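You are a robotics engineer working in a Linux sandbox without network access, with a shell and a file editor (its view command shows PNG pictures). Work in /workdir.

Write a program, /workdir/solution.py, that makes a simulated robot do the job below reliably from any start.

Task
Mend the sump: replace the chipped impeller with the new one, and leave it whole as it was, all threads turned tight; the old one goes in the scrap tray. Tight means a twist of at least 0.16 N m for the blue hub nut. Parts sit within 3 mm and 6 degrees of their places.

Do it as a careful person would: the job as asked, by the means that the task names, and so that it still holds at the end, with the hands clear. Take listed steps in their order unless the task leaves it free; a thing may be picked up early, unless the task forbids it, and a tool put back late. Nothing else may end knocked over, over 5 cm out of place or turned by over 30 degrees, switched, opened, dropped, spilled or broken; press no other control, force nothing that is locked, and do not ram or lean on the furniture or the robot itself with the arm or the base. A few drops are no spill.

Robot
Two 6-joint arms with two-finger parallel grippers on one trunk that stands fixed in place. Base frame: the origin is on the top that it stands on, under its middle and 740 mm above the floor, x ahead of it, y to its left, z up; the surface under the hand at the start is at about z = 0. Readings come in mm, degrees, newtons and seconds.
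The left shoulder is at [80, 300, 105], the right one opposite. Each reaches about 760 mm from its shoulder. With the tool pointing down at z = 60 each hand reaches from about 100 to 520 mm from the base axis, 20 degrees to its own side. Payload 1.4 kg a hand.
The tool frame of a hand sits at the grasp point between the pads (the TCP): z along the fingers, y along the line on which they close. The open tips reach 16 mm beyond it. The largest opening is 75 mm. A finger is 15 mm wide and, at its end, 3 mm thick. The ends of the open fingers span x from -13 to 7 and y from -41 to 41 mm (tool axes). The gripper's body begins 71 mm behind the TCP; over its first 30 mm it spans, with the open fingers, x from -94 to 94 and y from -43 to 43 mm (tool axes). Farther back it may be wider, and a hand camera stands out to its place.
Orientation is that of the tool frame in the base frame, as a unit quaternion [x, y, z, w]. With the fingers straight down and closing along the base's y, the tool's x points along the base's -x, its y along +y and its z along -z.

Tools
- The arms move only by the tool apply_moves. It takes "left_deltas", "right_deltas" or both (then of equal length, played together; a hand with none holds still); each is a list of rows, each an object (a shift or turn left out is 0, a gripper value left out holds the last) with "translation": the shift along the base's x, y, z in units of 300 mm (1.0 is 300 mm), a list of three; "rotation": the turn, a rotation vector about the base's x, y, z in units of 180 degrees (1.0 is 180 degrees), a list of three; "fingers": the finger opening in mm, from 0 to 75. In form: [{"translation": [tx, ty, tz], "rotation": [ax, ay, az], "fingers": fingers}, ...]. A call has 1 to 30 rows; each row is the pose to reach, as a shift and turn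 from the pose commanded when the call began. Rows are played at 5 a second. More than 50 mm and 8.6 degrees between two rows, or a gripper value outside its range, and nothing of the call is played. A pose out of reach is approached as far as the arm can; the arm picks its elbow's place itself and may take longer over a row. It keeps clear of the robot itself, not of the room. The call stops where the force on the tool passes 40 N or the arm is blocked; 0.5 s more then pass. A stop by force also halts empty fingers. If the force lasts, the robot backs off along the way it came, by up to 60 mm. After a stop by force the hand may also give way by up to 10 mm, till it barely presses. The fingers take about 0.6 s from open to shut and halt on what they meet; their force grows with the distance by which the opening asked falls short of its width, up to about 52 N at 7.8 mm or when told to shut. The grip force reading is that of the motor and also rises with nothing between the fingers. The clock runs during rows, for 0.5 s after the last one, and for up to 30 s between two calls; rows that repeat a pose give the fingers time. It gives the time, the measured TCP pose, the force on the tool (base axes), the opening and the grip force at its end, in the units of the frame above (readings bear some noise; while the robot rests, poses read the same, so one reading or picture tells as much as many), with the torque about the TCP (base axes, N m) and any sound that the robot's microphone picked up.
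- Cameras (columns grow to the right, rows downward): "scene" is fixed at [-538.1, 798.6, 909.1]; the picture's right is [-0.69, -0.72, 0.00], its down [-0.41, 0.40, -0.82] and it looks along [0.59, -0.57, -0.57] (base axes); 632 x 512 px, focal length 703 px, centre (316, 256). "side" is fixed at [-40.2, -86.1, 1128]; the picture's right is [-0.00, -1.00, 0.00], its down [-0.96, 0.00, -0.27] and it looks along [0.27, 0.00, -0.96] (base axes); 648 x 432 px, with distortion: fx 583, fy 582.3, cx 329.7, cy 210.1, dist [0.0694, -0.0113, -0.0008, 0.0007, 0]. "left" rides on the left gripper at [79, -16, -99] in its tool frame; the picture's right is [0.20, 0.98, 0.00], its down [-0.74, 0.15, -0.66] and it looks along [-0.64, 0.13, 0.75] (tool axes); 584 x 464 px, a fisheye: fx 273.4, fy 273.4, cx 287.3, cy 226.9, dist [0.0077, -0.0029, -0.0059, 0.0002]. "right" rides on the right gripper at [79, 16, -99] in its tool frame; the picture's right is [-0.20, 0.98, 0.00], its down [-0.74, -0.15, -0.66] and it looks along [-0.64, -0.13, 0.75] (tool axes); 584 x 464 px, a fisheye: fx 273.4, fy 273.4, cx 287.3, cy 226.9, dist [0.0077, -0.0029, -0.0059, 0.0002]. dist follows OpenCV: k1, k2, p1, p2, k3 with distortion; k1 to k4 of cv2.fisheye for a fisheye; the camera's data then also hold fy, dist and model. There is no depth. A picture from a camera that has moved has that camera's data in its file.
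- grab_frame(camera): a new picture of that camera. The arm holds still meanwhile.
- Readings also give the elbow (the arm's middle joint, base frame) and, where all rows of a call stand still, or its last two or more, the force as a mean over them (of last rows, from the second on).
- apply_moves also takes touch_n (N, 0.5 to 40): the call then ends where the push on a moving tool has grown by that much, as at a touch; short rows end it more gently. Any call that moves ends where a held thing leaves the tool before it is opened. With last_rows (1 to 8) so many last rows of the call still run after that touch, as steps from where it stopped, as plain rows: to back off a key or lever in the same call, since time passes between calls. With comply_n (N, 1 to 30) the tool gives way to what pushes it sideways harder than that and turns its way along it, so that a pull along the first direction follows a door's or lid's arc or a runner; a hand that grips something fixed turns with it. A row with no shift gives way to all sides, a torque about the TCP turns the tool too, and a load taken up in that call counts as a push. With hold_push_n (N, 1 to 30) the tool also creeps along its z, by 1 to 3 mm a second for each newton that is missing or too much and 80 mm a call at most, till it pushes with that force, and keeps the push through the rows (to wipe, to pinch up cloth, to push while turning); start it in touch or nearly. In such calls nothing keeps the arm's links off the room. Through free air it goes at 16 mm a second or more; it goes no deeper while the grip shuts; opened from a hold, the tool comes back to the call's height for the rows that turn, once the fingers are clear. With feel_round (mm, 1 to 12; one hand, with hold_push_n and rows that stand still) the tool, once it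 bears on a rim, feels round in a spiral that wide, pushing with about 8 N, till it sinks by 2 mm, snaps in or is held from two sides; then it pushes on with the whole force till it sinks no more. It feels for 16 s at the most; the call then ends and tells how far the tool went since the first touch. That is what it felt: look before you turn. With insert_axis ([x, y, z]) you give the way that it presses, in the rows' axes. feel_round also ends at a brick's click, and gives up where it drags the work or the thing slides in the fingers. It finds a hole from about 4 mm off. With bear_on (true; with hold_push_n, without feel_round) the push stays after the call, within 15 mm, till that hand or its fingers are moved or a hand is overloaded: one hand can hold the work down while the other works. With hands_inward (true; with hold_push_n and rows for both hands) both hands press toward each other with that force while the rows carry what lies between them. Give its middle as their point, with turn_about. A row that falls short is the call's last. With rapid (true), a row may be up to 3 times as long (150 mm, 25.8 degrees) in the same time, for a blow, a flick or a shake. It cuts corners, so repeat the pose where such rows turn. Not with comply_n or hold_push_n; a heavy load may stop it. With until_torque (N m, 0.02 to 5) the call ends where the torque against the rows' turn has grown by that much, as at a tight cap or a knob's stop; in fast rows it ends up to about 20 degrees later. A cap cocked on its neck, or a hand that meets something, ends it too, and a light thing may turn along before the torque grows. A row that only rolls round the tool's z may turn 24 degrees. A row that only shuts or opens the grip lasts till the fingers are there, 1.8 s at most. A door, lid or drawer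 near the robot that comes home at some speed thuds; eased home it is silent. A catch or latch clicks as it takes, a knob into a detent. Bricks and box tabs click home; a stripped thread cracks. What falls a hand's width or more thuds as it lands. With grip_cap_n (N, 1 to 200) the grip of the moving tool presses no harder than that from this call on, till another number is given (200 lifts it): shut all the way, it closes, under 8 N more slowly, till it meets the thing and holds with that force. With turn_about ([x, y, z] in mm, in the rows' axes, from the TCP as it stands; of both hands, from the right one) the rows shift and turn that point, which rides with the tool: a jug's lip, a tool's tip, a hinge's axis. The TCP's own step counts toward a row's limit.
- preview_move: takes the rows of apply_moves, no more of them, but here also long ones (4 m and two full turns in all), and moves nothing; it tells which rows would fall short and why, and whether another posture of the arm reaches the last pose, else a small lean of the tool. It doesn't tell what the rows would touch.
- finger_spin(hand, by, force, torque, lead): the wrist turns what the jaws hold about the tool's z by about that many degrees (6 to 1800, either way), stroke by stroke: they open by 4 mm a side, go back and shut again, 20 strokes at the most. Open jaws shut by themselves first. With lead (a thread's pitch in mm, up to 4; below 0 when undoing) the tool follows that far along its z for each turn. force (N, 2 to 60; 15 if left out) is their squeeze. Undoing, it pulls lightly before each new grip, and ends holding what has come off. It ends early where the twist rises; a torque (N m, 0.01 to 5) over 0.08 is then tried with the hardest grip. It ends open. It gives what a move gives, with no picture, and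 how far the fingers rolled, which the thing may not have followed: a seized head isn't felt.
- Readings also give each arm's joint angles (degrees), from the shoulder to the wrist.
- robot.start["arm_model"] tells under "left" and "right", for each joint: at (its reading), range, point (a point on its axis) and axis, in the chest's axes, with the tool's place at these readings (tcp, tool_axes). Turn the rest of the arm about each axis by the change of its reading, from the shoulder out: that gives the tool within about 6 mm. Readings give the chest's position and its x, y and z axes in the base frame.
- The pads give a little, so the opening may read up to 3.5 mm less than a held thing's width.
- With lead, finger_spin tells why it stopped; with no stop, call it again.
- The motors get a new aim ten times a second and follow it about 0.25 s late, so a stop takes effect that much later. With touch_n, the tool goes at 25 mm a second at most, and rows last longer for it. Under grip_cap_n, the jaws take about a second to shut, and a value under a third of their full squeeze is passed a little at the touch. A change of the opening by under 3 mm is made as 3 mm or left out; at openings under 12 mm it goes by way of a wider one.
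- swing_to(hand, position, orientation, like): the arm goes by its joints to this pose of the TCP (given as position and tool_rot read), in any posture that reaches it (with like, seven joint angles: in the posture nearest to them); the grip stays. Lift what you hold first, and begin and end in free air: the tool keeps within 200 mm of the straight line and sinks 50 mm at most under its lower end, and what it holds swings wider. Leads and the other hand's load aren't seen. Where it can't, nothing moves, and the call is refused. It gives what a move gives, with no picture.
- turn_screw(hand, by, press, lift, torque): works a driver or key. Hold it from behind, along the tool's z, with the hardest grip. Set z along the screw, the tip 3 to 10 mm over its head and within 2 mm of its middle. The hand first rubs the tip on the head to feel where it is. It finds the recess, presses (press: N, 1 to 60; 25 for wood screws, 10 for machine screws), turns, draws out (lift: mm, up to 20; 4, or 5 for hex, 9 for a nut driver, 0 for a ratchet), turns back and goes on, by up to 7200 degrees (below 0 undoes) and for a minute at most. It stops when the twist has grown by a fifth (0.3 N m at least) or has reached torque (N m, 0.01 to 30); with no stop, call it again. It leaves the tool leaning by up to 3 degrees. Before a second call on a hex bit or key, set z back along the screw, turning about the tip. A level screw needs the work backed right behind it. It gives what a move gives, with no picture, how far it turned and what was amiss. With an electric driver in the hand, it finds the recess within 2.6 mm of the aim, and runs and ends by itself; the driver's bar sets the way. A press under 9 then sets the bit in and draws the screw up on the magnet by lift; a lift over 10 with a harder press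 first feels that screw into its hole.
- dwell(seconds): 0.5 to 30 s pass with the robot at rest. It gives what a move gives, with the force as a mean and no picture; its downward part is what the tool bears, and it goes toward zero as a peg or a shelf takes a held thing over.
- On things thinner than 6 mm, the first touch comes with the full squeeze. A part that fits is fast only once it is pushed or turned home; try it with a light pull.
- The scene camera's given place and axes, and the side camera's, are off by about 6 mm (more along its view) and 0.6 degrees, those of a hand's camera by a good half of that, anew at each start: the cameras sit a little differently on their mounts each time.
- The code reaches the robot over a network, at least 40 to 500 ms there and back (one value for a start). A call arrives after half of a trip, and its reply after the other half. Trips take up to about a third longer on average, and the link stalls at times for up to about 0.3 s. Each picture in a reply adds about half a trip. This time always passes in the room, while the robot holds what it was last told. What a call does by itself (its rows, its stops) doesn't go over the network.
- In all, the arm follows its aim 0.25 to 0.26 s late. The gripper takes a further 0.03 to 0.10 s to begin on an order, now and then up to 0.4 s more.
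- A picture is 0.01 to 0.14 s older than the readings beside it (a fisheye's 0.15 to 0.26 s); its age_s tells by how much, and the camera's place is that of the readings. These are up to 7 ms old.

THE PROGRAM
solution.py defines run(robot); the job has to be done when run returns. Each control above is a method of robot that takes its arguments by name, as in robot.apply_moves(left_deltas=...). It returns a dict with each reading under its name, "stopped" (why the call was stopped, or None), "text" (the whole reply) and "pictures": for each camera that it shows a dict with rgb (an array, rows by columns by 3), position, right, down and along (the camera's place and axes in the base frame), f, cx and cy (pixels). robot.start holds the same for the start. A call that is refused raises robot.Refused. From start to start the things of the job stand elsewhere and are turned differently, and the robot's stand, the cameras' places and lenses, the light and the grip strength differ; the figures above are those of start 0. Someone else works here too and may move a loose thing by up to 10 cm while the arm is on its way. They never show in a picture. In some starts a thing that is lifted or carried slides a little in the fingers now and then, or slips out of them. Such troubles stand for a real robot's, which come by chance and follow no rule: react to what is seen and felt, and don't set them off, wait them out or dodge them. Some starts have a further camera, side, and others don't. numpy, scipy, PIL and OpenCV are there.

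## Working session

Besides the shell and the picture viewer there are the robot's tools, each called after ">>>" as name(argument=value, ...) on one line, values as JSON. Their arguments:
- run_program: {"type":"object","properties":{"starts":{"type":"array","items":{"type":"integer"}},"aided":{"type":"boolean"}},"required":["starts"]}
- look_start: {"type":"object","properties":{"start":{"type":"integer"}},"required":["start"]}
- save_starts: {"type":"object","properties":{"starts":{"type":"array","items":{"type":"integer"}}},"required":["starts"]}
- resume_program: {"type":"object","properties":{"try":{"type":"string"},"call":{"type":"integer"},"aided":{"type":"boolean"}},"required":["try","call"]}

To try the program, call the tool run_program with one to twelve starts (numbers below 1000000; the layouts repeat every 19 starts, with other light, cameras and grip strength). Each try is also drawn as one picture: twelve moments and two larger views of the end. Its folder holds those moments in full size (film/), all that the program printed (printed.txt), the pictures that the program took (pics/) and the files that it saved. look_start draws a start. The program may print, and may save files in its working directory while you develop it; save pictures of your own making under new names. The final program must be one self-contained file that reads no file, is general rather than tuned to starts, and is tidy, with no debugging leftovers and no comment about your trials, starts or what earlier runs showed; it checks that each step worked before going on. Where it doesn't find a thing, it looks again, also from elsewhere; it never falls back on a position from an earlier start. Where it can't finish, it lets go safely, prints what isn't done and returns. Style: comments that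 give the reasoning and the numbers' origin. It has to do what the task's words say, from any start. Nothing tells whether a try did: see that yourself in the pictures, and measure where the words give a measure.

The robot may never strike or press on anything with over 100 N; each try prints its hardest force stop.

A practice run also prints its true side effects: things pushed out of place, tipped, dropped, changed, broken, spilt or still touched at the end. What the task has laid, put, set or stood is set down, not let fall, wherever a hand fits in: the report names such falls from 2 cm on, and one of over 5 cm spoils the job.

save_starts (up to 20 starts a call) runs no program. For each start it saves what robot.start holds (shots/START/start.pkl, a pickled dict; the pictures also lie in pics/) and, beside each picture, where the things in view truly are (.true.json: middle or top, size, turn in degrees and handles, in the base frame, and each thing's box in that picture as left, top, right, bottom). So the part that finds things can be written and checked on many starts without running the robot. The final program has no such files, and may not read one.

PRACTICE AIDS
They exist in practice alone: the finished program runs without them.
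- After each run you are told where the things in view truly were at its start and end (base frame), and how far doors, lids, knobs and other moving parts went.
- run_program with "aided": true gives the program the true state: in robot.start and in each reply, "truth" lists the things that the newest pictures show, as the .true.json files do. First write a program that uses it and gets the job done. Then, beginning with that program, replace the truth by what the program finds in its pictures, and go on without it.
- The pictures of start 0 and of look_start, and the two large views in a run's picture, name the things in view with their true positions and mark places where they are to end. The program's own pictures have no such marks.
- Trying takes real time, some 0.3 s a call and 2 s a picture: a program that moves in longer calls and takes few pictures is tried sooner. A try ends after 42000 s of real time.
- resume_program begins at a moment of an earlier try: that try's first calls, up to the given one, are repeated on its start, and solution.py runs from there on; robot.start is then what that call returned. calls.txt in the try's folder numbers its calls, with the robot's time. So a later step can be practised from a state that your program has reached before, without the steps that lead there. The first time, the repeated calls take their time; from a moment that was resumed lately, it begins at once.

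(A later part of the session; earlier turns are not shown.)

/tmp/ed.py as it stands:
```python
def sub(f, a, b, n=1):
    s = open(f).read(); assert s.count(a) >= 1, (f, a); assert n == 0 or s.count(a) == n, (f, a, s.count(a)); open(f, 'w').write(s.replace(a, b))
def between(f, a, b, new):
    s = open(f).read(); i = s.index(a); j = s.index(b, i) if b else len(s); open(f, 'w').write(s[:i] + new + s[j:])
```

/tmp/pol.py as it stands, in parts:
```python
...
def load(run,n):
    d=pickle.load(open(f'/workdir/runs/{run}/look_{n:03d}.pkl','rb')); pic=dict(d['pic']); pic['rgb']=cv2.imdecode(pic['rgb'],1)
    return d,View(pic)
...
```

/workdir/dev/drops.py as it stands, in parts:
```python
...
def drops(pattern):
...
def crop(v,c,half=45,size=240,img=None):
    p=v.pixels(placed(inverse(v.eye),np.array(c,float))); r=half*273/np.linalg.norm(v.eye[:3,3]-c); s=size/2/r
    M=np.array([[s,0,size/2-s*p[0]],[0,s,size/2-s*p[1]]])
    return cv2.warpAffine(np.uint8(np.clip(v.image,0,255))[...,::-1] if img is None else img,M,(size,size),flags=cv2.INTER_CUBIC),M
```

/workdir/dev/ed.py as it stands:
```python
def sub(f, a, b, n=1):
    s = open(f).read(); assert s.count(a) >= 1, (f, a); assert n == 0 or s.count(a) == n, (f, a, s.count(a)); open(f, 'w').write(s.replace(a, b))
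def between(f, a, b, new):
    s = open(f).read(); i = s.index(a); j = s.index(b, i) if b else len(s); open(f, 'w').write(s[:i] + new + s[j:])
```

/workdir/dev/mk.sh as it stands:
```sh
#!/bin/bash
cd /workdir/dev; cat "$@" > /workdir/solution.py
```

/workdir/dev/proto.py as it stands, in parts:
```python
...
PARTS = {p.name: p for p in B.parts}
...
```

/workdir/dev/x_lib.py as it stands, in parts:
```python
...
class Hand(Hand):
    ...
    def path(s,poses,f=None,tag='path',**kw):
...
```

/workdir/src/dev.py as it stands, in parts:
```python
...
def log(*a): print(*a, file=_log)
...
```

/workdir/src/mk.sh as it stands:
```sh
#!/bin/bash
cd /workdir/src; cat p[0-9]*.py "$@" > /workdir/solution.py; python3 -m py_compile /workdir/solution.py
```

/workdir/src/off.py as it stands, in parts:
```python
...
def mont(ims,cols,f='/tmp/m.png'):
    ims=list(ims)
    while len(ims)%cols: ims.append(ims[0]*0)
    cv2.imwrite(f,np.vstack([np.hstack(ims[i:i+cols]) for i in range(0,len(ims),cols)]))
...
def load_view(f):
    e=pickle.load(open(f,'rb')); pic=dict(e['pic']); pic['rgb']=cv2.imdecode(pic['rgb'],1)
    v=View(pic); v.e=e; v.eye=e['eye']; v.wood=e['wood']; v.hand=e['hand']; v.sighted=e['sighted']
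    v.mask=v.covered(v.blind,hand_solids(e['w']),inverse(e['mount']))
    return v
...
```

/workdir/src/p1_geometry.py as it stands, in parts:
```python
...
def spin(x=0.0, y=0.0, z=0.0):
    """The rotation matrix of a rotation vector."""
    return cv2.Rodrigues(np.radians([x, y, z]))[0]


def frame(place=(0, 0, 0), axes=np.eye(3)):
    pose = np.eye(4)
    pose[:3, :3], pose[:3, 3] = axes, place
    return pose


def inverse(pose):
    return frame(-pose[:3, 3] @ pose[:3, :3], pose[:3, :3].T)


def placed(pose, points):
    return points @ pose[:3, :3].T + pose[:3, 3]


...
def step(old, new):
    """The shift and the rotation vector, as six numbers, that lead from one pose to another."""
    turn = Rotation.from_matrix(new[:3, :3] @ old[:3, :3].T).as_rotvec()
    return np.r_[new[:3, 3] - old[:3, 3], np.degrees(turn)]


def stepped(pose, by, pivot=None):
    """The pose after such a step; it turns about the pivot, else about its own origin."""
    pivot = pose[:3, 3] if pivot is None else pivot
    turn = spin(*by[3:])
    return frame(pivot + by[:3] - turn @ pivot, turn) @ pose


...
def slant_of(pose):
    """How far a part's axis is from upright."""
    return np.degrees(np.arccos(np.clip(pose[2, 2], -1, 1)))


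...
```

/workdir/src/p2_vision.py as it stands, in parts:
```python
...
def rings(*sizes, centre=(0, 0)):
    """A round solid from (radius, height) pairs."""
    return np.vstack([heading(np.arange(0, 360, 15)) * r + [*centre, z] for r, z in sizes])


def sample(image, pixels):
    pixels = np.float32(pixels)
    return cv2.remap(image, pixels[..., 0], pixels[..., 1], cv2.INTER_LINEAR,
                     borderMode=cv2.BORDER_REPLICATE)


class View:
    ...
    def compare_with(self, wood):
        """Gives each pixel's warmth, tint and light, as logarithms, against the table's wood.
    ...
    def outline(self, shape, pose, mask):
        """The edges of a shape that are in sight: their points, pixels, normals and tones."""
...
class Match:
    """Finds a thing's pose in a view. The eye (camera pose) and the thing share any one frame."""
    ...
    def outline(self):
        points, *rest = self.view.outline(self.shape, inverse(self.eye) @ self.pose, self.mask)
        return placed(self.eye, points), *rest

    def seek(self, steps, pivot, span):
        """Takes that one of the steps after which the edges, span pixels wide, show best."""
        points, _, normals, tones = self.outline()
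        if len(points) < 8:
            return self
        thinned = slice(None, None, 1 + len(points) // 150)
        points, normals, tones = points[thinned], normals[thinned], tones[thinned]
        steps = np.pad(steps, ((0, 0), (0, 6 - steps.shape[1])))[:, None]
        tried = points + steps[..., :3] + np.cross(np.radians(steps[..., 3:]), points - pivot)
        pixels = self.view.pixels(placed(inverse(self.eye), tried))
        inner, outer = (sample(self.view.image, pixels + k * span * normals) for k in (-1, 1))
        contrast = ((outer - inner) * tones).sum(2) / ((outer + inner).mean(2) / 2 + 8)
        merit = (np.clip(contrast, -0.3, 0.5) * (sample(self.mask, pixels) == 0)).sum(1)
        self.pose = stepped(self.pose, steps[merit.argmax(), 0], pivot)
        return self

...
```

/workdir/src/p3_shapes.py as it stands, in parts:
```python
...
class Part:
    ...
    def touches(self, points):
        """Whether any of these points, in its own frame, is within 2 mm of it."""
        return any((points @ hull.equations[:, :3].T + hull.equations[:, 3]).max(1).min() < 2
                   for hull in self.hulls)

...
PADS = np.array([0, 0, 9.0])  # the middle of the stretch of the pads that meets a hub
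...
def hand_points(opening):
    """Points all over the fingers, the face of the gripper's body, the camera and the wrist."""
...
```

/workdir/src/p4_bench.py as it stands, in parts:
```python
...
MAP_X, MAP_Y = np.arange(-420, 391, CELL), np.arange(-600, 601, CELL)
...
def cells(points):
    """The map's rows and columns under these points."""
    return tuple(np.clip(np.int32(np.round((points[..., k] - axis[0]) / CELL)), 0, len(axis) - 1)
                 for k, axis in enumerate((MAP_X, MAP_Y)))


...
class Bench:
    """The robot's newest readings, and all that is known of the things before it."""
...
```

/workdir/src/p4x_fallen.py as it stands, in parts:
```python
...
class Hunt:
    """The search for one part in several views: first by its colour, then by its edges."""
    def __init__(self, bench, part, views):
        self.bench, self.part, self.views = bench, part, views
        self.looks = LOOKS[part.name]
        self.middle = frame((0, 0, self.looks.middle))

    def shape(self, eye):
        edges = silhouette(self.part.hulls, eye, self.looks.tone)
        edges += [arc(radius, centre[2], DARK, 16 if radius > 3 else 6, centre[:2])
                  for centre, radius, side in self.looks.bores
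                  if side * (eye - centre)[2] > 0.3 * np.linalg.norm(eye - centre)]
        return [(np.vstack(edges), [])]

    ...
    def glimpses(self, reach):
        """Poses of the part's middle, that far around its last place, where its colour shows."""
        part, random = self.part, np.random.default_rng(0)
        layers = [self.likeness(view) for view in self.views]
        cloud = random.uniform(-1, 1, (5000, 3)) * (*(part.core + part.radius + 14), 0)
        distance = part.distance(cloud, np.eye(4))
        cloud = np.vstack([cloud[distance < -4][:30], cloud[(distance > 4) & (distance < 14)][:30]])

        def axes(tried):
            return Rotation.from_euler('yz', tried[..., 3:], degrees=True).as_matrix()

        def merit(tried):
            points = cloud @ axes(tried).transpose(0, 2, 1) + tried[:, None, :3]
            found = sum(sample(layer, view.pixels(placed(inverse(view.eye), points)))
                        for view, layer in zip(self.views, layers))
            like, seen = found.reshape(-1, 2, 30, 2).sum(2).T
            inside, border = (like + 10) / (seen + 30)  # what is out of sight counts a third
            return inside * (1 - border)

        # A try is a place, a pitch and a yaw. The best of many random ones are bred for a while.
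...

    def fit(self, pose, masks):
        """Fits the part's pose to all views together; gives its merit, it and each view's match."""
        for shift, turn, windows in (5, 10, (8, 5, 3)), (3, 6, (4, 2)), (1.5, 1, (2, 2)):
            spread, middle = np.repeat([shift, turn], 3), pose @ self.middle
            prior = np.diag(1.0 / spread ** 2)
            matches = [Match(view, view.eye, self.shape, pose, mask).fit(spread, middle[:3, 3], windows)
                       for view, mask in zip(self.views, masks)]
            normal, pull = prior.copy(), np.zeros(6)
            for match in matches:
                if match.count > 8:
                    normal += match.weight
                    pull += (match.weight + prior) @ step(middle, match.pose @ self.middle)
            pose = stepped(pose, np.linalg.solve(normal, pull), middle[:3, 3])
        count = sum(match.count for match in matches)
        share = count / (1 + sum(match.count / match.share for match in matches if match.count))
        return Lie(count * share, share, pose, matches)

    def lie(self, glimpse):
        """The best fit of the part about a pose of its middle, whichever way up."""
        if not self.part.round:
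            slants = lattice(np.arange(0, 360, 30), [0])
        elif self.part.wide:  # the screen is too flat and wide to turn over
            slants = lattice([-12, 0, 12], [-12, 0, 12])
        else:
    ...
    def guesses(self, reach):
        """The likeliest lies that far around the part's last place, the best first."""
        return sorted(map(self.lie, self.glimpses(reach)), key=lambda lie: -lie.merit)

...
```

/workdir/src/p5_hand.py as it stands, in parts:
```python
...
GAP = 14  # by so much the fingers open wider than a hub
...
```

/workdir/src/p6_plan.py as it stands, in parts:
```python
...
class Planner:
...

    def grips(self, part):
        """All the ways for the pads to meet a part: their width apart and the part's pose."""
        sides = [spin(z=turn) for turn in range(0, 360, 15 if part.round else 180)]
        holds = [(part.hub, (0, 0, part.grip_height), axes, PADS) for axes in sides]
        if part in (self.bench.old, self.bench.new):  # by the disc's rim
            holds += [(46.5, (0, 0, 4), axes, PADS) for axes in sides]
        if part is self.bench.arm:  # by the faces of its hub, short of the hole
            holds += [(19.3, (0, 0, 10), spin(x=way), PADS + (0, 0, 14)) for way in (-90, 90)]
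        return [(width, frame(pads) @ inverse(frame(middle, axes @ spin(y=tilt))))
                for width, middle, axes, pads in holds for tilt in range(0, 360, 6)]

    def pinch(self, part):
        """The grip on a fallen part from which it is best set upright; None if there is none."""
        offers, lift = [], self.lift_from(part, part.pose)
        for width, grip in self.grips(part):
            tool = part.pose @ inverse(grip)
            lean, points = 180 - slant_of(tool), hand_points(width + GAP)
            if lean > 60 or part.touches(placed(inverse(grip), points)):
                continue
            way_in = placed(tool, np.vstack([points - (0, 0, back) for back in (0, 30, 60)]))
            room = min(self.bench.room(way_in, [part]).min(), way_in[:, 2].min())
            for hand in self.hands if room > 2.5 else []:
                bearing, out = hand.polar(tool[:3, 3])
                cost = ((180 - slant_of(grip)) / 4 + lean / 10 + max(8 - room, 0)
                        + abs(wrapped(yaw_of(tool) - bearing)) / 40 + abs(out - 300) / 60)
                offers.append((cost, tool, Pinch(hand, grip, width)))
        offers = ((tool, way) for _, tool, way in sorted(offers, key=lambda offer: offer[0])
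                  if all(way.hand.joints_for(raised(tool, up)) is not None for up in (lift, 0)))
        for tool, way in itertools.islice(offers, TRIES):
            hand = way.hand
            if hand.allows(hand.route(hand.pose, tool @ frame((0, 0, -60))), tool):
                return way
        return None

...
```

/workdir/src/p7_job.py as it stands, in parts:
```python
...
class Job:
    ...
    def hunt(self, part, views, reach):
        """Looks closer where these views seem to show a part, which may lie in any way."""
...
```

```bash
cd /workdir/src; python3 - <<'E'
exec(open('/workdir/dev/ed.py').read())
between('p2_vision.py', "    def seek(self", "    def fit(self", '''    def merits(self, steps, pivot, span):
        """How well the edges, span pixels wide, show after each of these steps."""
        points, _, normals, tones = self.outline()
        if len(points) < 8:
            return -np.abs(steps).sum(1)  # with nothing in sight, it had best stay put
        thinned = slice(None, None, 1 + len(points) // 150)
        points, normals, tones = points[thinned], normals[thinned], tones[thinned]
        turning = np.cross(np.radians(steps[:, None, 3:]), points - pivot)
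        pixels = self.view.pixels(placed(inverse(self.eye), points + steps[:, None, :3] + turning))
        inner, outer = (sample(self.view.image, pixels + k * span * normals) for k in (-1, 1))
        contrast = ((outer - inner) * tones).sum(2) / ((outer + inner).mean(2) / 2 + 8)
        return (np.clip(contrast, -0.3, 0.5) * (sample(self.mask, pixels) == 0)).sum(1)

    def seek(self, steps, pivot, span):
        """Takes the best of the steps; what a step leaves out of its six numbers is 0."""
        steps = np.pad(steps, ((0, 0), (0, 6 - steps.shape[1])))
        self.pose = stepped(self.pose, steps[self.merits(steps, pivot, span).argmax()], pivot)
        return self

''')
sub('p2_vision.py', "return -np.abs(steps).sum(1)  #", "return -1e-3 * np.abs(steps).sum(1)  #")
sub('p4x_fallen.py', """        self.middle = frame((0, 0, self.looks.middle))
""", """        self.middle = frame((0, 0, self.looks.middle))
        self.random = np.random.default_rng(0)
""")
sub('p4x_fallen.py', "part, random = self.part, np.random.default_rng(0)", "part, random = self.part, self.random")
sub('p4x_fallen.py', """            return inside * (1 - border)
""", """            # The leaflet is full of pictures of the parts.
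            return inside * (1 - border) * (tried[:, 0] < self.bench.far_edge[cells(tried)[1]] + 30)
""")
between('p4x_fallen.py', "    def fit(self, pose", "        count = sum(", '''    def fit(self, pose, masks):
        """Fits the part's pose to all views together."""
        def sights():
            return [Match(view, view.eye, self.shape, pose, mask)
                    for view, mask in zip(self.views, masks)]

        for scale in 1, 0.6, 0.3:
            pivot = (pose @ self.middle)[:3, 3]
            steps = self.random.normal(0, scale, (200, 6)) * (8, 8, 10, 5, 5, 3)
            steps[0], steps[:, 3:] = 0, steps[:, 3:] * self.part.wide
            merits = sum(match.merits(steps, pivot, 3) for match in sights())
            pose = stepped(pose, steps[merits.argmax()], pivot)
        for shift, turn, windows in (5, 10, (6, 4, 3)), (3, 6, (4, 2)), (1.5, 1, (2, 2)):
            spread, middle = np.repeat([shift, turn], 3), pose @ self.middle
            matches = [match.fit(spread, middle[:3, 3], windows) for match in sights()]
            prior = np.diag(1.0 / spread ** 2)
            normal, pull = prior.copy(), np.zeros(6)
            for match in matches:
                if match.count > 8:
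                    normal += match.weight
                    pull += (match.weight + prior) @ step(middle, match.pose @ self.middle)
            pose = stepped(pose, np.linalg.solve(normal, pull), middle[:3, 3])
''')
sub('p4x_fallen.py', "steps[0], steps[:, 3:] = 0, steps[:, 3:] * self.part.wide", "steps[:, 3:] *= self.part.wide\n            steps[0] = 0")
between('p6_plan.py', "    def grips(", "    def pinch(", '''    def grips(self, part):
        """All the ways for the pads to meet a part: their width apart and the part's pose."""
        sides = [spin(z=turn) for turn in range(0, 360, 15 if part.round else 180)]
        holds = [(part.hub, part.grip_height, sides, (0, 4))]
        if part in (self.bench.old, self.bench.new):  # by the disc's rim
            holds.append((46.5, 4, sides, (0, 4)))
        if part is self.bench.arm:  # by the faces of its hub, short of the hole
            holds.append((19.3, 10, (spin(x=-90), spin(x=90)), (14,)))
        for width, height, lines, shorts in holds:
            for axes, short, tilt in itertools.product(lines, shorts, range(0, 360, 6)):
                hold = frame((0, 0, height), axes @ spin(y=tilt))
                yield width, frame(PADS + (0, 0, short)) @ inverse(hold)

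''')
sub('p6_plan.py', """            lean, points = 180 - slant_of(tool), hand_points(width + GAP)
            if lean > 60 or part.touches(placed(inverse(grip), points)):
                continue
""", """            if (lean := 180 - slant_of(tool)) > 60:
                continue
            points = hand_points(width + GAP)
            if part.touches(placed(inverse(grip), points)):
                continue
""")
E
cat > ../dev/hunt.py <<'E'
exec(open('/workdir/dev/drops.py').read())
class FR: start={}
B=Bench(FR); PARTS={p.name:p for p in B.parts}
def views_of(files):
    vs=[load_view(f) for f in files]
    for v in vs: v.compare_with(v.wood)
    for n,(st,pose) in vs[0].e['parts'].items(): PARTS[n].state,PARTS[n].pose=st,pose
    sts=glob.glob(os.path.dirname(files[0])+'/state_*.pkl')
    B.far_edge=pickle.load(open(sts[0],'rb'))['bench']['far_edge'] if sts else np.full(len(MAP_Y),1e3)
    return vs
def mid(p): return placed(p,np.array([0,0,10.]))
E
cat > /tmp/a.py <<'E'
exec(open('/workdir/dev/hunt.py').read())
for d in [d for d in drops('038_*') if d['centre'] is not None and (d['name']!='hub nut' or d['tilt'])][int(sys.argv[1])::2]:
    p=PARTS[d['name']]; vs=views_of(d['files']); t=time.time()
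    g=Hunt(B,p,vs).guesses(200)
    print(d['id'][4:],d['name'],d['centre'].round(),d['tilt'],*[f'| {l.merit:.0f} {l.share:.2f} {(mid(l.pose)-d["centre"]).round()} {slant_of(l.pose):.0f}' for l in g[:3]],f'{time.time()-t:.0f}s',flush=True)
E
(python3 /tmp/a.py 0 > /tmp/w/0.txt 2>&1 & python3 /tmp/a.py 1 > /tmp/w/1.txt 2>&1; wait); cat /tmp/w/[01].txt | sed 's/  */ /g'
```

```text
start0:13 hub nut [55. 33. 85.] 180 | 79 0.93 [-0. -0. -1.] 179 | 69 0.82 [ 1. -0. -1.] 179 | 69 0.82 [-0. -0. -1.] 179 8s
start1:18 spray arm [62. 17. 86.] 177 | 214 0.81 [ 1. 0. -1.] 178 | 126 0.62 [-3. -3. 5.] 173 | 42 0.36 [ 20. -63. -17.] 119 8s
start10:33 filter screen [ 53. -324. 24.] 9 | 454 0.97 [ 0. -2. -1.] 9 | 450 0.97 [ 0. -2. -1.] 9 | 10 0.18 [-112. -186. 113.] 20 3s
start2:23 hub nut [156. -10. 10.] 180 | 194 0.99 [ 1. -1. -1.] 178 | 21 0.79 [-37. -31. 48.] 27 6s
start4:18 spray arm [-62. 32. 96.] 90 | 76 0.42 [ 39. -71. -48.] 111 | 63 0.43 [ 3. 4. -7.] 175 | 44 0.37 [ 26. -30. -42.] 146 8s
start6:20 spray arm [41. 58. 87.] 0 | 261 0.81 [ 0. 0. -0.] 0 | 175 0.66 [ 0. -0. -2.] 19 | 64 0.43 [ 17. 21. -49.] 112 8s
start7:23 spray arm [ 8. -4. 125.] 42 | 147 0.64 [-0. 0. 1.] 38 | 137 0.62 [-1. 0. 1.] 39 | 41 0.35 [-11. -57. -21.] 79 8s
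start1:13 hub nut [ 79. -267. 10.] 180 | 202 0.95 [ 1. -1. -1.] 179 | 60 0.98 [256. -83. 18.] 16 | 57 0.98 [259. -84. 16.] 19 11s
start10:28 spray arm [ 37. 111. 13.] 9 | 202 0.67 [0. 1. 1.] 10 | 54 0.38 [-28. 3. -9.] 160 | 53 0.37 [32. 2. -8.] 149 9s
start10:40 new impeller [ 4. 54. 66.] 180 | 89 0.78 [ 161. -143. -5.] 5 | 65 0.58 [155. -96. -9.] 87 | 53 0.52 [156. -96. -9.] 91 21s
start3:18 hub nut [36. -9. 92.] 90 | 61 0.89 [ 1. -2. -1.] 95 | 40 0.56 [ 2. -2. -1.] 95 | 0 0.00 [ 78. -64. -87.] 0 7s
start5:13 hub nut [ 1. 7. 132.] 41 | 127 0.96 [-0. 1. 1.] 41 | 125 0.95 [-0. 1. 1.] 41 | 53 0.95 [ 1. -0. -0.] 50 12s
start7:18 hub nut [294. 84. 10.] 180 | 179 0.99 [ 2. -0. -1.] 175 | 177 0.99 [ 3. -0. -1.] 176 | 16 0.80 [-100. -72. 84.] 58 8s
start8:18 hub nut [ 13. -30. 122.] 11 | 128 0.90 [ 0. 0. -1.] 16 | 123 0.93 [ 0. 1. -1.] 16 | 42 0.70 [ 23. -20. -21.] 132 13s
```

```bash
cd /workdir/src; ./mk.sh dev.py d_rec.py
```

```text
(no output)
```

>>> run_program(starts=[0,1,2,3,4,5,6,7], aided=true)

```text
start 0: the program ran to its end; ended at 591 s after 335 calls; force stops 0; side effects: none; picture: runs/039_start0/film.png
truly, at the start (base frame, mm): new impeller middle [83.0, 150.0, 11.0], turned 133.0 degrees; filter screen middle [283.0, 60.0, 83.0], turned -90.0 degrees; spare spray arm middle [283.0, 60.0, 104.0], turned -90.0 degrees; blue hub nut middle [283.0, 60.0, 125.0], turned -90.0 degrees; scrap tray top [314.0, -146.0, 4.0], turned 109.0 degrees; sump leaflet middle [506.0, -240.0, 133.0], turned -89.0 degrees; white key cap middle [348.0, 450.0, 14.0], turned -95.0 degrees; scrap tray middle [314.0, -146.0, 13.0], turned -71.0 degrees; purple key cap middle [348.0, 510.0, 14.0], turned -85.0 degrees; panel fascia middle [233.0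, 475.0, 21.0], turned -92.0 degrees; thumb nut middle [418.0, 540.0, 8.0], turned -90.0 degrees; red key cap middle [348.0, 570.0, 14.0], turned -100.0 degrees; thumb nut middle [418.0, 610.0, 8.0], turned -90.0 degrees; green key cap middle [348.0, 630.0, 14.0], turned -80.0 degrees; grey bonnet middle [173.0, -600.0, 30.0], turned -90.0 degrees
truly, at the end (base frame, mm): new impeller middle [83.0, 150.0, 11.0], turned 133.0 degrees; debris cup middle [283.0, 106.0, 57.0], turned -90.0 degrees; filter screen middle [402.0, 344.0, 11.0], turned 15.0 degrees; spare spray arm middle [357.0, 210.0, 10.0], turned 0.0 degrees; blue hub nut middle [283.0, 284.0, 10.0], turned 12.0 degrees; chipped impeller middle [287.0, 2.0, 63.0], turned 63.0 degrees; scrap tray top [314.0, -146.0, 4.0], turned 109.0 degrees; panel fascia middle [233.0, 475.0, 21.0], turned -92.0 degrees; white key cap middle [348.0, 450.0, 14.0], turned -95.0 degrees; purple key cap middle [348.0, 510.0, 14.0], turned -85.0 degrees; sump leaflet middle [506.0, -240.0, 133.0], turned -89.0 degrees; scrap tray middle [314.0, -146.0, 13.0], turned -71.0 degrees; red key cap middle [348.0, 570.0, 14.0], turned -100.0 degrees; thumb nut middle [418.0, 540.0, 8.0], turned -90.0 degrees; grey bonnet middle [173.0, -600.0, 30.0], turned -90.0 degrees; green key cap middle [348.0, 630.0, 14.0], turned -80.0 degrees
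Trying again: dev dropped the chipped impeller.
Giving up: the chipped impeller is nowhere to be seen.
Not in its place, or not fast: chipped impeller, new impeller, filter screen, spray arm, hub nut

start 1: the program ran to its end; ended at 756 s after 427 calls; force stops 0; side effects: none; picture: runs/039_start1/film.png
truly, at the start (base frame, mm): new impeller middle [311.0, 137.0, 11.0], turned -41.0 degrees; filter screen middle [233.0, -40.0, 83.0], turned -90.0 degrees; spare spray arm middle [233.0, -40.0, 104.0], turned -90.0 degrees; blue hub nut middle [233.0, -40.0, 125.0], turned -90.0 degrees; scrap tray top [238.0, -238.0, 4.0], turned 103.0 degrees; scrap tray middle [238.0, -238.0, 13.0], turned -77.0 degrees; white key cap middle [298.0, 350.0, 14.0], turned -95.0 degrees; sump leaflet middle [478.0, -366.0, 133.0], turned -86.0 degrees; thumb nut middle [368.0, 440.0, 8.0], turned -90.0 degrees; purple key cap middle [298.0, 410.0, 14.0], turned -85.0 degrees; red key cap middle [298.0, 470.0, 14.0], turned -100.0 degrees; thumb nut middle [368.0, 510.0, 8.0], turned -90.0 degrees; panel fascia middle [183.0, 375.0, 21.0], turned -92.0 degrees; green key cap middle [298.0, 530.0, 14.0], turned -80.0 degrees; panel leaflet middle [522.0, 700.0, 133.0], turned -90.0 degrees
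truly, at the end (base frame, mm): new impeller middle [311.0, 137.0, 11.0], turned -41.0 degrees; debris cup middle [233.0, 6.0, 57.0], turned -90.0 degrees; filter screen middle [264.0, -457.0, 11.0], turned -150.0 degrees; spare spray arm middle [353.0, 228.0, 10.0], turned 15.0 degrees; blue hub nut middle [324.0, -339.0, 10.0], turned 178.0 degrees; chipped impeller middle [173.0, 124.0, 11.0], turned 123.0 degrees; scrap tray top [238.0, -238.0, 4.0], turned 103.0 degrees; white key cap middle [298.0, 350.0, 14.0], turned -95.0 degrees; purple key cap middle [298.0, 410.0, 14.0], turned -85.0 degrees; panel fascia middle [183.0, 375.0, 21.0], turned -92.0 degrees; red key cap middle [298.0, 470.0, 14.0], turned -100.0 degrees; thumb nut middle [368.0, 440.0, 8.0], turned -90.0 degrees; scrap tray middle [238.0, -238.0, 13.0], turned -77.0 degrees; sump leaflet middle [478.0, -366.0, 133.0], turned -86.0 degrees; green key cap middle [298.0, 530.0, 14.0], turned -80.0 degrees; grey bonnet middle [123.0, -700.0, 30.0], turned -90.0 degrees
Trying again: dev dropped the chipped impeller.
Trying again: something is in the way of the chipped impeller.
Trying again: the chipped impeller is not where it was.
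Giving up: the chipped impeller is nowhere to be seen.
Not in its place, or not fast: chipped impeller, new impeller, filter screen, spray arm, hub nut

start 2: the program ran to its end; ended at 1395 s after 796 calls; force stops 0; side effects: none; picture: runs/039_start2/film.png
truly, at the start (base frame, mm): new impeller middle [248.0, 273.0, 11.0], turned 157.0 degrees; filter screen middle [283.0, 60.0, 83.0], turned -90.0 degrees; spare spray arm middle [283.0, 60.0, 104.0], turned -90.0 degrees; blue hub nut middle [283.0, 60.0, 125.0], turned -90.0 degrees; scrap tray top [245.0, -247.0, 4.0], turned 63.0 degrees; sump leaflet middle [552.0, -264.0, 133.0], turned -86.0 degrees; white key cap middle [348.0, 450.0, 14.0], turned -95.0 degrees; scrap tray middle [245.0, -247.0, 13.0], turned -117.0 degrees; purple key cap middle [348.0, 510.0, 14.0], turned -85.0 degrees; panel fascia middle [233.0, 475.0, 21.0], turned -92.0 degrees; thumb nut middle [418.0, 540.0, 8.0], turned -90.0 degrees; red key cap middle [348.0, 570.0, 14.0], turned -100.0 degrees; thumb nut middle [418.0, 610.0, 8.0], turned -90.0 degrees; green key cap middle [348.0, 630.0, 14.0], turned -80.0 degrees; grey bonnet middle [173.0, -600.0, 30.0], turned -90.0 degrees
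truly, at the end (base frame, mm): new impeller middle [496.0, 144.0, 11.0], turned 124.0 degrees; filter screen middle [402.0, 344.0, 11.0], turned -30.0 degrees; spare spray arm middle [416.0, 211.0, 10.0], turned 0.0 degrees; blue hub nut middle [514.0, 285.0, 10.0], turned 26.0 degrees; chipped impeller middle [245.0, -248.0, 15.0], turned -87.0 degrees; scrap tray top [245.0, -247.0, 4.0], turned 63.0 degrees; white key cap middle [348.0, 450.0, 14.0], turned -95.0 degrees; panel fascia middle [233.0, 475.0, 21.0], turned -92.0 degrees; scrap tray middle [245.0, -247.0, 13.0], turned -117.0 degrees; sump leaflet middle [552.0, -265.0, 133.0], turned -86.0 degrees; grey bonnet middle [173.0, -600.0, 30.0], turned -90.0 degrees; green key cap middle [348.0, 630.0, 14.0], turned -80.0 degrees; thumb nut middle [418.0, 610.0, 8.0], turned -90.0 degrees; steel plunger middle [83.0, -618.0, 25.0], turned -90.0 degrees; grey bonnet middle [173.0, -685.0, 30.0], turned -90.0 degrees; plunger block middle [83.0, -640.0, 8.0], turned -90.0 degrees
Trying again: dev dropped the spray arm.
Trying again: dev dropped the new impeller.
Trying again: the fingers missed the new impeller.
Trying again: the fingers missed the new impeller.
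Trying again: the fingers missed the new impeller.
Trying again: the new impeller is not where it was.
Trying again: the new impeller had to be set down aslant.
Trying again: the new impeller sticks.
Trying again: the new impeller sticks.
Trying again: the new impeller had to be set down aslant.
Trying again: something is in the way of the new impeller.
Trying again: the new impeller had to be set down aslant.
Trying again: the fingers missed the new impeller.
Trying again: the fingers missed the new impeller.
Trying again: the fingers missed the new impeller.
Trying again: the fingers missed the new impeller.
Trying again: the fingers missed the new impeller.
Trying again: the fingers missed the new impeller.
Trying again: the fingers missed the new impeller.
Trying again: the fingers missed the new impeller.
Not in its place, or not fast: new impeller, filter screen, spray arm, hub nut

start 3: the program ran to its end; ended at 1179 s after 689 calls; force stops 0; side effects: none; picture: runs/039_start3/film.png
truly, at the start (base frame, mm): new impeller middle [446.0, 260.0, 11.0], turned -143.0 degrees; filter screen middle [333.0, 60.0, 83.0], turned -90.0 degrees; spare spray arm middle [333.0, 60.0, 104.0], turned -90.0 degrees; blue hub nut middle [333.0, 60.0, 125.0], turned -90.0 degrees; scrap tray top [271.0, -165.0, 4.0], turned 112.0 degrees; white key cap middle [398.0, 450.0, 14.0], turned -95.0 degrees; scrap tray middle [271.0, -165.0, 13.0], turned -68.0 degrees; panel fascia middle [283.0, 475.0, 21.0], turned -92.0 degrees; purple key cap middle [398.0, 510.0, 14.0], turned -85.0 degrees; sump leaflet middle [596.0, -158.0, 133.0], turned -96.0 degrees; thumb nut middle [468.0, 540.0, 8.0], turned -90.0 degrees; red key cap middle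 [398.0, 570.0, 14.0], turned -100.0 degrees; thumb nut middle [468.0, 610.0, 8.0], turned -90.0 degrees; green key cap middle [398.0, 630.0, 14.0], turned -80.0 degrees; grey bonnet middle [223.0, -600.0, 30.0], turned -90.0 degrees; steel plunger middle [133.0, -618.0, 25.0], turned -90.0 degrees
truly, at the end (base frame, mm): new impeller middle [333.0, 14.0, 58.0], turned -104.0 degrees; filter screen middle [333.0, 60.0, 83.0], turned -90.0 degrees; spare spray arm middle [333.0, 61.0, 104.0], turned -90.0 degrees; blue hub nut middle [333.0, 60.0, 125.0], turned 26.0 degrees; chipped impeller middle [274.0, -166.0, 15.0], turned -68.0 degrees; scrap tray top [271.0, -165.0, 4.0], turned 112.0 degrees; panel fascia middle [283.0, 475.0, 21.0], turned -92.0 degrees; white key cap middle [398.0, 450.0, 14.0], turned -95.0 degrees; purple key cap middle [398.0, 510.0, 14.0], turned -85.0 degrees; scrap tray middle [271.0, -165.0, 13.0], turned -68.0 degrees; grey bonnet middle [223.0, -600.0, 30.0], turned -90.0 degrees; thumb nut middle [468.0, 540.0, 8.0], turned -90.0 degrees; steel plunger middle [133.0, -618.0, 25.0], turned -90.0 degrees; green key cap middle [398.0, 630.0, 14.0], turned -80.0 degrees; plunger block middle [133.0, -640.0, 8.0], turned -90.0 degrees; thumb nut middle [468.0, 610.0, 8.0], turned -90.0 degrees
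Trying again: dev dropped the new impeller.
Trying again: the fingers missed the filter screen.
The sump is mended.

start 4: the program ran to its end; ended at 754 s after 360 calls; force stops 0; side effects: none; picture: runs/039_start4/film.png
truly, at the start (base frame, mm): new impeller middle [109.0, -22.0, 11.0], turned -22.0 degrees; filter screen middle [333.0, -90.0, 83.0], turned -90.0 degrees; spare spray arm middle [333.0, -90.0, 104.0], turned -90.0 degrees; blue hub nut middle [333.0, -90.0, 125.0], turned -90.0 degrees; scrap tray top [331.0, -361.0, 4.0], turned 59.0 degrees; white key cap middle [398.0, 300.0, 14.0], turned -95.0 degrees; purple key cap middle [398.0, 360.0, 14.0], turned -85.0 degrees; scrap tray middle [331.0, -361.0, 13.0], turned -121.0 degrees; panel fascia middle [283.0, 325.0, 21.0], turned -92.0 degrees; thumb nut middle [468.0, 390.0, 8.0], turned -90.0 degrees; red key cap middle [398.0, 420.0, 14.0], turned -100.0 degrees; sump leaflet middle [569.0, -304.0, 133.0], turned -83.0 degrees; thumb nut middle [468.0, 460.0, 8.0], turned -90.0 degrees; green key cap middle [398.0, 480.0, 14.0], turned -80.0 degrees; panel leaflet middle [622.0, 650.0, 133.0], turned -90.0 degrees
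truly, at the end (base frame, mm): 
Trying again: dev dropped the spray arm.
Trying again: the spray arm slipped out of the left hand.
Trying again: the spray arm slipped out of the right hand.
Giving up: neither hand can get at the spray arm.
Not in its place, or not fast: chipped impeller, new impeller, filter screen, spray arm, hub nut

start 5: the program ran to its end; ended at 460 s after 221 calls; force stops 0; side effects: none; picture: runs/039_start5/film.png
truly, at the start (base frame, mm): new impeller middle [64.0, 130.0, 11.0], turned 98.0 degrees; filter screen middle [233.0, 10.0, 83.0], turned -90.0 degrees; spare spray arm middle [233.0, 10.0, 104.0], turned -90.0 degrees; blue hub nut middle [233.0, 10.0, 125.0], turned -90.0 degrees; scrap tray top [238.0, -254.0, 4.0], turned 110.0 degrees; scrap tray middle [238.0, -254.0, 13.0], turned -70.0 degrees; white key cap middle [298.0, 400.0, 14.0], turned -95.0 degrees; sump leaflet middle [471.0, -210.0, 133.0], turned -88.0 degrees; purple key cap middle [298.0, 460.0, 14.0], turned -85.0 degrees; thumb nut middle [368.0, 490.0, 8.0], turned -90.0 degrees; panel fascia middle [183.0, 425.0, 21.0], turned -92.0 degrees; red key cap middle [298.0, 520.0, 14.0], turned -100.0 degrees; thumb nut middle [368.0, 560.0, 8.0], turned -90.0 degrees; green key cap middle [298.0, 580.0, 14.0], turned -80.0 degrees
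truly, at the end (base frame, mm): 
Trying again: dev dropped the hub nut.
Giving up: the hub nut is nowhere to be seen.
Not in its place, or not fast: chipped impeller, new impeller, filter screen, spray arm, hub nut

start 6: the program ran to its end; ended at 995 s after 569 calls; force stops 0; side effects: impeller worn was dropped, not set down; picture: runs/039_start6/film.png
truly, at the start (base frame, mm): new impeller middle [176.0, 212.0, 11.0], turned 53.0 degrees; filter screen middle [283.0, 60.0, 83.0], turned -90.0 degrees; spare spray arm middle [283.0, 60.0, 104.0], turned -90.0 degrees; blue hub nut middle [283.0, 60.0, 125.0], turned -90.0 degrees; scrap tray top [233.0, -224.0, 4.0], turned 61.0 degrees; sump leaflet middle [549.0, -280.0, 133.0], turned -88.0 degrees; white key cap middle [348.0, 450.0, 14.0], turned -95.0 degrees; scrap tray middle [233.0, -224.0, 13.0], turned -119.0 degrees; purple key cap middle [348.0, 510.0, 14.0], turned -85.0 degrees; panel fascia middle [233.0, 475.0, 21.0], turned -92.0 degrees; thumb nut middle [418.0, 540.0, 8.0], turned -90.0 degrees; red key cap middle [348.0, 570.0, 14.0], turned -100.0 degrees; thumb nut middle [418.0, 610.0, 8.0], turned -90.0 degrees; green key cap middle [348.0, 630.0, 14.0], turned -80.0 degrees; grey bonnet middle [173.0, -600.0, 30.0], turned -90.0 degrees
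truly, at the end (base frame, mm): new impeller middle [176.0, 212.0, 11.0], turned 53.0 degrees; debris cup middle [283.0, 106.0, 57.0], turned -90.0 degrees; filter screen middle [433.0, 357.0, 11.0], turned 30.0 degrees; spare spray arm middle [357.0, 240.0, 10.0], turned -15.0 degrees; blue hub nut middle [329.0, 341.0, 10.0], turned 74.0 degrees; chipped impeller middle [329.0, -325.0, 13.0], turned 48.0 degrees; scrap tray top [233.0, -224.0, 4.0], turned 61.0 degrees; panel fascia middle [233.0, 475.0, 21.0], turned -92.0 degrees; white key cap middle [350.0, 455.0, 14.0], turned -98.0 degrees; scrap tray middle [233.0, -224.0, 13.0], turned -119.0 degrees; purple key cap middle [348.0, 510.0, 14.0], turned -85.0 degrees; red key cap middle [348.0, 570.0, 14.0], turned -100.0 degrees; sump leaflet middle [549.0, -280.0, 133.0], turned -88.0 degrees; thumb nut middle [418.0, 540.0, 8.0], turned -90.0 degrees; grey bonnet middle [173.0, -600.0, 30.0], turned -90.0 degrees; green key cap middle [348.0, 630.0, 14.0], turned -80.0 degrees
Trying again: dev dropped the hub nut.
Trying again: the hub nut had to be set down aslant.
Trying again: something is in the way of the hub nut.
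Trying again: the hub nut had to be set down aslant.
Trying again: something is in the way of the hub nut.
Trying again: something is in the way of the hub nut.
Trying again: the hub nut had to be set down aslant.
Trying again: row 1 steps farther than a row can; nothing moved.
Trying again: the chipped impeller is not where it was.
Giving up: the chipped impeller is nowhere to be seen.
Not in its place, or not fast: chipped impeller, new impeller, filter screen, spray arm, hub nut

start 7: the program ran to its end; ended at 528 s after 278 calls; force stops 0; side effects: none; picture: runs/039_start7/film.png
truly, at the start (base frame, mm): new impeller middle [224.0, 183.0, 11.0], turned -132.0 degrees; filter screen middle [233.0, 10.0, 83.0], turned -90.0 degrees; spare spray arm middle [233.0, 10.0, 104.0], turned -90.0 degrees; blue hub nut middle [233.0, 10.0, 125.0], turned -90.0 degrees; scrap tray top [234.0, -231.0, 4.0], turned 85.0 degrees; sump leaflet middle [478.0, -322.0, 133.0], turned -95.0 degrees; white key cap middle [298.0, 400.0, 14.0], turned -95.0 degrees; scrap tray middle [234.0, -231.0, 13.0], turned -95.0 degrees; purple key cap middle [298.0, 460.0, 14.0], turned -85.0 degrees; thumb nut middle [368.0, 490.0, 8.0], turned -90.0 degrees; panel fascia middle [183.0, 425.0, 21.0], turned -92.0 degrees; red key cap middle [298.0, 520.0, 14.0], turned -100.0 degrees; thumb nut middle [368.0, 560.0, 8.0], turned -90.0 degrees; green key cap middle [298.0, 580.0, 14.0], turned -80.0 degrees
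truly, at the end (base frame, mm): new impeller middle [224.0, 183.0, 11.0], turned -132.0 degrees; filter screen middle [413.0, 323.0, 11.0], turned 30.0 degrees; spare spray arm middle [424.0, 108.0, 10.0], turned -45.0 degrees; blue hub nut middle [460.0, 167.0, 10.0], turned 9.0 degrees; chipped impeller middle [233.0, -36.0, 58.0], turned -90.0 degrees; scrap tray top [234.0, -231.0, 4.0], turned 85.0 degrees; white key cap middle [298.0, 400.0, 14.0], turned -95.0 degrees; panel fascia middle [183.0, 425.0, 21.0], turned -92.0 degrees; purple key cap middle [298.0, 460.0, 14.0], turned -85.0 degrees; sump leaflet middle [478.0, -322.0, 133.0], turned -95.0 degrees; scrap tray middle [234.0, -231.0, 13.0], turned -95.0 degrees; red key cap middle [298.0, 520.0, 14.0], turned -100.0 degrees; thumb nut middle [368.0, 490.0, 8.0], turned -90.0 degrees; green key cap middle [298.0, 580.0, 14.0], turned -80.0 degrees; thumb nut middle [368.0, 560.0, 8.0], turned -90.0 degrees; grey bonnet middle [123.0, -650.0, 30.0], turned -90.0 degrees
Trying again: dev dropped the hub nut.
Trying again: dev dropped the spray arm.
Giving up: neither hand can get at the spray arm.
Not in its place, or not fast: chipped impeller, new impeller, filter screen, spray arm, hub nut
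```

```bash
cd /workdir; cat > dev/st.sh <<'E'
#!/bin/bash
# dev/st.sh RUN [first [count]]: the STEP lines from the first drop or slip on
grep '^STEP' /workdir/runs/$1/log.txt | sed -n '/DROP\|!!!!/,$p' | sed 's/^STEP *//; s/  */ /g; s/\[ /[/g; s/\.\([] ,]\)/\1/g; s/array//g; s/Mishap //' | tail -n +${2:-1} | head -${3:-40} | cut -c1-210
E
chmod +x dev/st.sh; for s in 0 1 4 5 7; do echo "== $s"; dev/st.sh 039_start$s 1 34; done
```

```text
== 0
DROP chipped impeller from [9 -80 125]
502 !!!! dev dropped the chipped impeller
502 c225 search chipped impeller
ROUND chipped impeller looks 28 30 truth [(([4, -58, 63]), 63.0, 116)]
guesses ['46 0.48 [4 -58 65] sl 91']
ROUND chipped impeller looks 31 33 truth [(([4, -58, 63]), 63.0, 116)]
confirm (np.False_, '[9 -80 135] sl 0')
guesses []
591 !!!! GiveUp the chipped impeller is nowhere to be seen
591 c259 stand_down
== 1
DROP chipped impeller from [6 -84 124]
500 !!!! dev dropped the chipped impeller
500 c218 search chipped impeller
ROUND chipped impeller looks 28 30 truth [(([4, -60, 65]), -138.0, 27)]
guesses ['94 0.77 [4 -59 58] sl 41']
ROUND chipped impeller looks 31 33 truth [(([4, -60, 65]), -138.0, 27)]
confirm (np.True_, '[4 -59 59] sl 41')
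534 c231 retrieve chipped impeller
pinch right w 14.8 phi 24
update (np.True_, '[4 -58 58] sl 40', [(([4, -60, 65]), -138.0, 27)])
571 c248 empty right
drop_off [165 -45 10] sl 0
590 !!!! something is in the way of the chipped impeller
590 c265 empty right
drop_off [-60 165 10] sl 0
624 !!!! the chipped impeller is not where it was
624 c284 search chipped impeller
ROUND chipped impeller looks 40 42 truth [(([-60, 164, 11]), 123.0, 0)]
guesses ['14 0.27 [-78 159 15] sl 102']
ROUND chipped impeller looks 43 45 truth [(([-60, 164, 11]), 123.0, 0)]
confirm (np.False_, '[-60 167 18] sl 0')
guesses ['22 0.24 [-43 164 -4] sl 139']
ROUND chipped impeller looks 56 58 truth [(([-60, 164, 11]), 123.0, 0)]
confirm (np.False_, '[-60 167 18] sl 0')
748 !!!! GiveUp the chipped impeller is nowhere to be seen
748 c325 stand_down
== 4
DROP spray arm from [-55 32 141]
458 !!!! dev dropped the spray arm
458 c175 search spray arm
ROUND spray arm looks 19 21 truth [(([-140, 51, 10]), -88.0, 180)]
guesses ['211 0.74 [-141 50 11] sl 163', '188 0.71 [-141 53 9] sl 164', '66 0.39 [-136 6 10] sl 20']
ROUND spray arm looks 22 24 truth [(([-140, 51, 10]), -88.0, 180)]
confirm (np.True_, '[-140 51 10] sl 177')
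506 c187 retrieve spray arm
pinch left w 41.3 phi 150
update (np.True_, '[-140 49 9] sl 179', [(([-140, 51, 10]), -88.0, 180)])
534 c196 empty left
drop_off [-141 120 27] sl 120
545 !!!! the spray arm slipped out of the left hand
545 c202 search spray arm
ROUND spray arm looks 27 29 truth [(([-142, 70, 21]), -89.0, 90)]
guesses ['226 0.67 [-144 69 24] sl 79', '224 0.67 [-144 69 24] sl 78', '85 0.44 [-138 108 27] sl 91']
ROUND spray arm looks 30 32 truth [(([-142, 70, 21]), -89.0, 90)]
confirm (np.True_, '[-143 70 22] sl 82')
601 c216 retrieve spray arm
pinch right w 19.3 phi 90
update (np.True_, '[-141 68 25] sl 91', [(([-142, 70, 21]), -89.0, 90)])
628 c225 empty right
drop_off [-88 214 19] sl 30
637 !!!! the spray arm slipped out of the right hand
637 c230 search spray arm
ROUND spray arm looks 35 37 truth []
guesses ['286 0.81 [-191 73 9] sl 179', '269 0.80 [-192 75 10] sl 162', '69 0.40 [-187 55 12] sl 170']
ROUND spray arm looks 38 40 truth []
confirm (np.True_, '[-190 74 10] sl 179')
685 c243 retrieve spray arm
pinch None
696 c246 take_off filter screen
747 c270 retrieve spray arm
pinch None
== 5
DROP hub nut from [104 99 120]
394 !!!! dev dropped the hub nut
394 c149 search hub nut
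ROUND hub nut looks 14 16 truth []
guesses []
guesses []
460 !!!! GiveUp the hub nut is nowhere to be seen
460 c176 stand_down
== 7
DROP hub nut from [202 143 73]
362 !!!! dev dropped the hub nut
362 c138 search hub nut
ROUND hub nut looks 14 16 truth [(([190, 125, 10]), 8.0, 0)]
guesses ['161 0.96 [191 125 8] sl 4']
ROUND hub nut looks 17 19 truth [(([190, 125, 10]), 8.0, 0)]
confirm (np.True_, '[191 125 8] sl 2')
399 c151 take_off spray arm
DROP spray arm from [67 56 122]
436 !!!! dev dropped the spray arm
436 c169 search spray arm
ROUND spray arm looks 23 25 truth [(([191, 98, 10]), -45.0, 0)]
guesses ['394 0.92 [192 99 9] sl 0', '392 0.92 [192 99 9] sl 0', '65 0.37 [230 68 -5] sl 35']
ROUND spray arm looks 26 28 truth [(([191, 98, 10]), -45.0, 0)]
confirm (np.True_, '[192 98 7] sl 0')
476 c182 retrieve spray arm
pinch None
484 c185 take_off filter screen
523 c208 retrieve spray arm
pinch None
528 !!!! GiveUp neither hand can get at the spray arm
528 c211 stand_down
```

```bash
cd /workdir; for s in 2 6 3; do echo "== $s"; dev/st.sh 039_start$s 1 78 | grep -v 'guesses\| search \|ROUND'; done; cat > /tmp/a.py <<'E'
exec(open('/workdir/dev/hunt.py').read())
ims=[]
for r,k,c,h in [(0,31,(4,-58,63),60),(0,32,(4,-58,63),60),(0,33,(4,-58,63),60),(1,41,(-60,164,11),60),(1,42,(-60,164,11),60),(7,27,(191,98,10),170),(5,15,(104,99,20),400),(4,36,(-190,74,10),200)]:
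    v=load_view(f'runs/039_start{r}/look_{k:03d}.pkl'); v.compare_with(v.wood); ims.append(crop(v,c,h,300)[0])
    print(r,k,np.median(sample(v.shades,v.pixels(placed(inverse(v.eye),rings((12,0),(18,0))+c))[None])[0],0))
mont(ims,4)
E
python3 /tmp/a.py
```

```text
== 2
DROP spray arm from [-1 2 138]
339 !!!! dev dropped the spray arm
confirm (np.True_, '[-0 -0 104] sl 0')
377 c166 retrieve spray arm
pinch left w 41.3 phi 0
update (np.True_, '[-0 -1 103] sl 1', [(([0, -1, 104]), -90.0, 0)])
400 c176 empty left
drop_off [135 150 10] sl 0
426 c192 take_off filter screen
464 c216 scrap chipped impeller
508 c244 put_on new impeller
DROP new impeller from [16 12 140]
534 !!!! dev dropped the new impeller
confirm (np.True_, '[33 -14 69] sl 14')
589 c273 retrieve new impeller
pinch left w 14.8 phi 12
update (np.True_, '[33 -15 66] sl 9', [(([31, -13, 56]), -113.0, 179)])
624 !!!! the fingers missed the new impeller
624 c288 retrieve new impeller
pinch left w 14.8 phi 6
update (np.True_, '[32 -15 66] sl 10', [(([31, -13, 56]), -113.0, 179)])
651 !!!! the fingers missed the new impeller
651 c300 retrieve new impeller
pinch left w 14.8 phi 6
update (np.True_, '[32 -15 67] sl 9', [(([31, -13, 56]), -113.0, 178)])
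680 !!!! the fingers missed the new impeller
680 c313 retrieve new impeller
pinch left w 14.8 phi 6
update (np.True_, '[30 -13 57] sl 179', [(([31, -13, 56]), -113.0, 178)])
pinch left w 46.5 phi 150
update (np.False_, '[33 -16 58] sl 169', [(([31, -13, 56]), -113.0, 178)])
704 !!!! the new impeller is not where it was
confirm (np.True_, '[33 -14 69] sl 14')
764 c333 retrieve new impeller
pinch left w 46.5 phi 6
update (np.True_, '[32 -14 66] sl 7', [(([31, -13, 56]), -113.0, 178)])
795 c343 empty left
drop_off [163 77 22] sl 15
812 !!!! the new impeller had to be set down aslant
confirm (np.True_, '[171 72 25] sl 15')
865 c369 retrieve new impeller
pinch left w 46.5 phi 6
update (np.True_, '[171 69 20] sl 9', [(([169, 71, 11]), -126.0, 180)])
899 c383 empty left
907 !!!! the new impeller sticks
907 c392 empty left
914 !!!! the new impeller sticks
914 c401 empty left
drop_off [164 76 17] sl 5
935 !!!! the new impeller had to be set down aslant
confirm (np.True_, '[165 75 14] sl 167')
990 c433 retrieve new impeller
pinch left w 46.5 phi 132
update (np.True_, '[166 74 11] sl 180', [(([165, 74, 11]), -149.0, 180)])
1019 c443 empty left
drop_off [-80 -164 24] sl 95
1039 !!!! something is in the way of the new impeller
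1039 c453 empty left
== 6
DROP hub nut from [47 150 124]
373 !!!! dev dropped the hub nut
confirm (np.True_, '[-7 117 9] sl 178')
410 c156 retrieve hub nut
pinch None
419 c159 take_off spray arm
466 c184 retrieve hub nut
pinch left w 33 phi 168
update (np.True_, '[-7 118 9] sl 174', [(([-8, 117, 10]), -132.0, 180)])
489 c194 empty left
drop_off [-164 -204 19] sl 115
514 !!!! the hub nut had to be set down aslant
confirm (np.True_, '[-157 -220 10] sl 170')
562 c223 retrieve hub nut
pinch left w 33 phi 132
update (np.True_, '[-160 -229 18] sl 178', [(([-156, -220, 10]), 32.0, 180)])
pinch left w 33 phi 138
update (np.True_, '[-160 -224 21] sl 175', [(([-156, -220, 10]), 32.0, 180)])
607 c238 empty left
drop_off [-189 -198 18] sl 85
625 !!!! something is in the way of the hub nut
625 c248 empty left
drop_off [28 245 18] sl 85
650 !!!! the hub nut had to be set down aslant
confirm (np.True_, '[31 229 14] sl 148')
690 c274 retrieve hub nut
pinch left w 33 phi 138
update (np.True_, '[31 232 10] sl 150', [(([32, 228, 14]), -129.0, 150)])
713 c283 empty left
drop_off [27 245 20] sl 90
726 !!!! something is in the way of the hub nut
726 c292 empty left
drop_off [27 245 20] sl 90
737 !!!! something is in the way of the hub nut
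737 c301 empty left
drop_off [27 245 20] sl 90
754 !!!! the hub nut had to be set down aslant
confirm (np.True_, '[45 283 11] sl 10')
794 c327 take_off filter screen
840 c350 scrap chipped impeller
870 !!!! Refused row 1 steps farther than a row can; nothing moved
870 c369 scrap chipped impeller
886 !!!! the chipped impeller is not where it was
confirm (np.False_, '[0 -46 57] sl 0')
987 !!!! GiveUp the chipped impeller is nowhere to be seen
987 c408 stand_down
== 3
DROP new impeller from [103 137 54]
553 !!!! dev dropped the new impeller
confirm (np.True_, '[111 157 5] sl 17')
606 c272 put_on new impeller
657 c310 snap_on left
657 c310 slip_on left
-> True
-> True
676 c328 put_on filter screen
702 !!!! the fingers missed the filter screen
702 c345 put_on filter screen
754 c377 slip_on left
-> True
763 c385 put_on spray arm
816 c420 slip_on left
-> True
824 c428 put_on hub nut
864 c458 start_nut left
-> True
876 c467 tighten_nut
1174 c580 finish
0 31 [ 0.04 -0.01 -0.98]
0 32 [ 0.32  0.02 -0.94]
0 33 [ 0.44  0.05 -0.98]
1 41 [ 0.45  0.07 -0.89]
1 42 [ 0.46  0.07 -0.77]
7 27 [-0.4  -0.05 -0.6 ]
5 15 [-0.01  0.   -0.09]
4 36 [-0.39 -0.05 -0.52]
```

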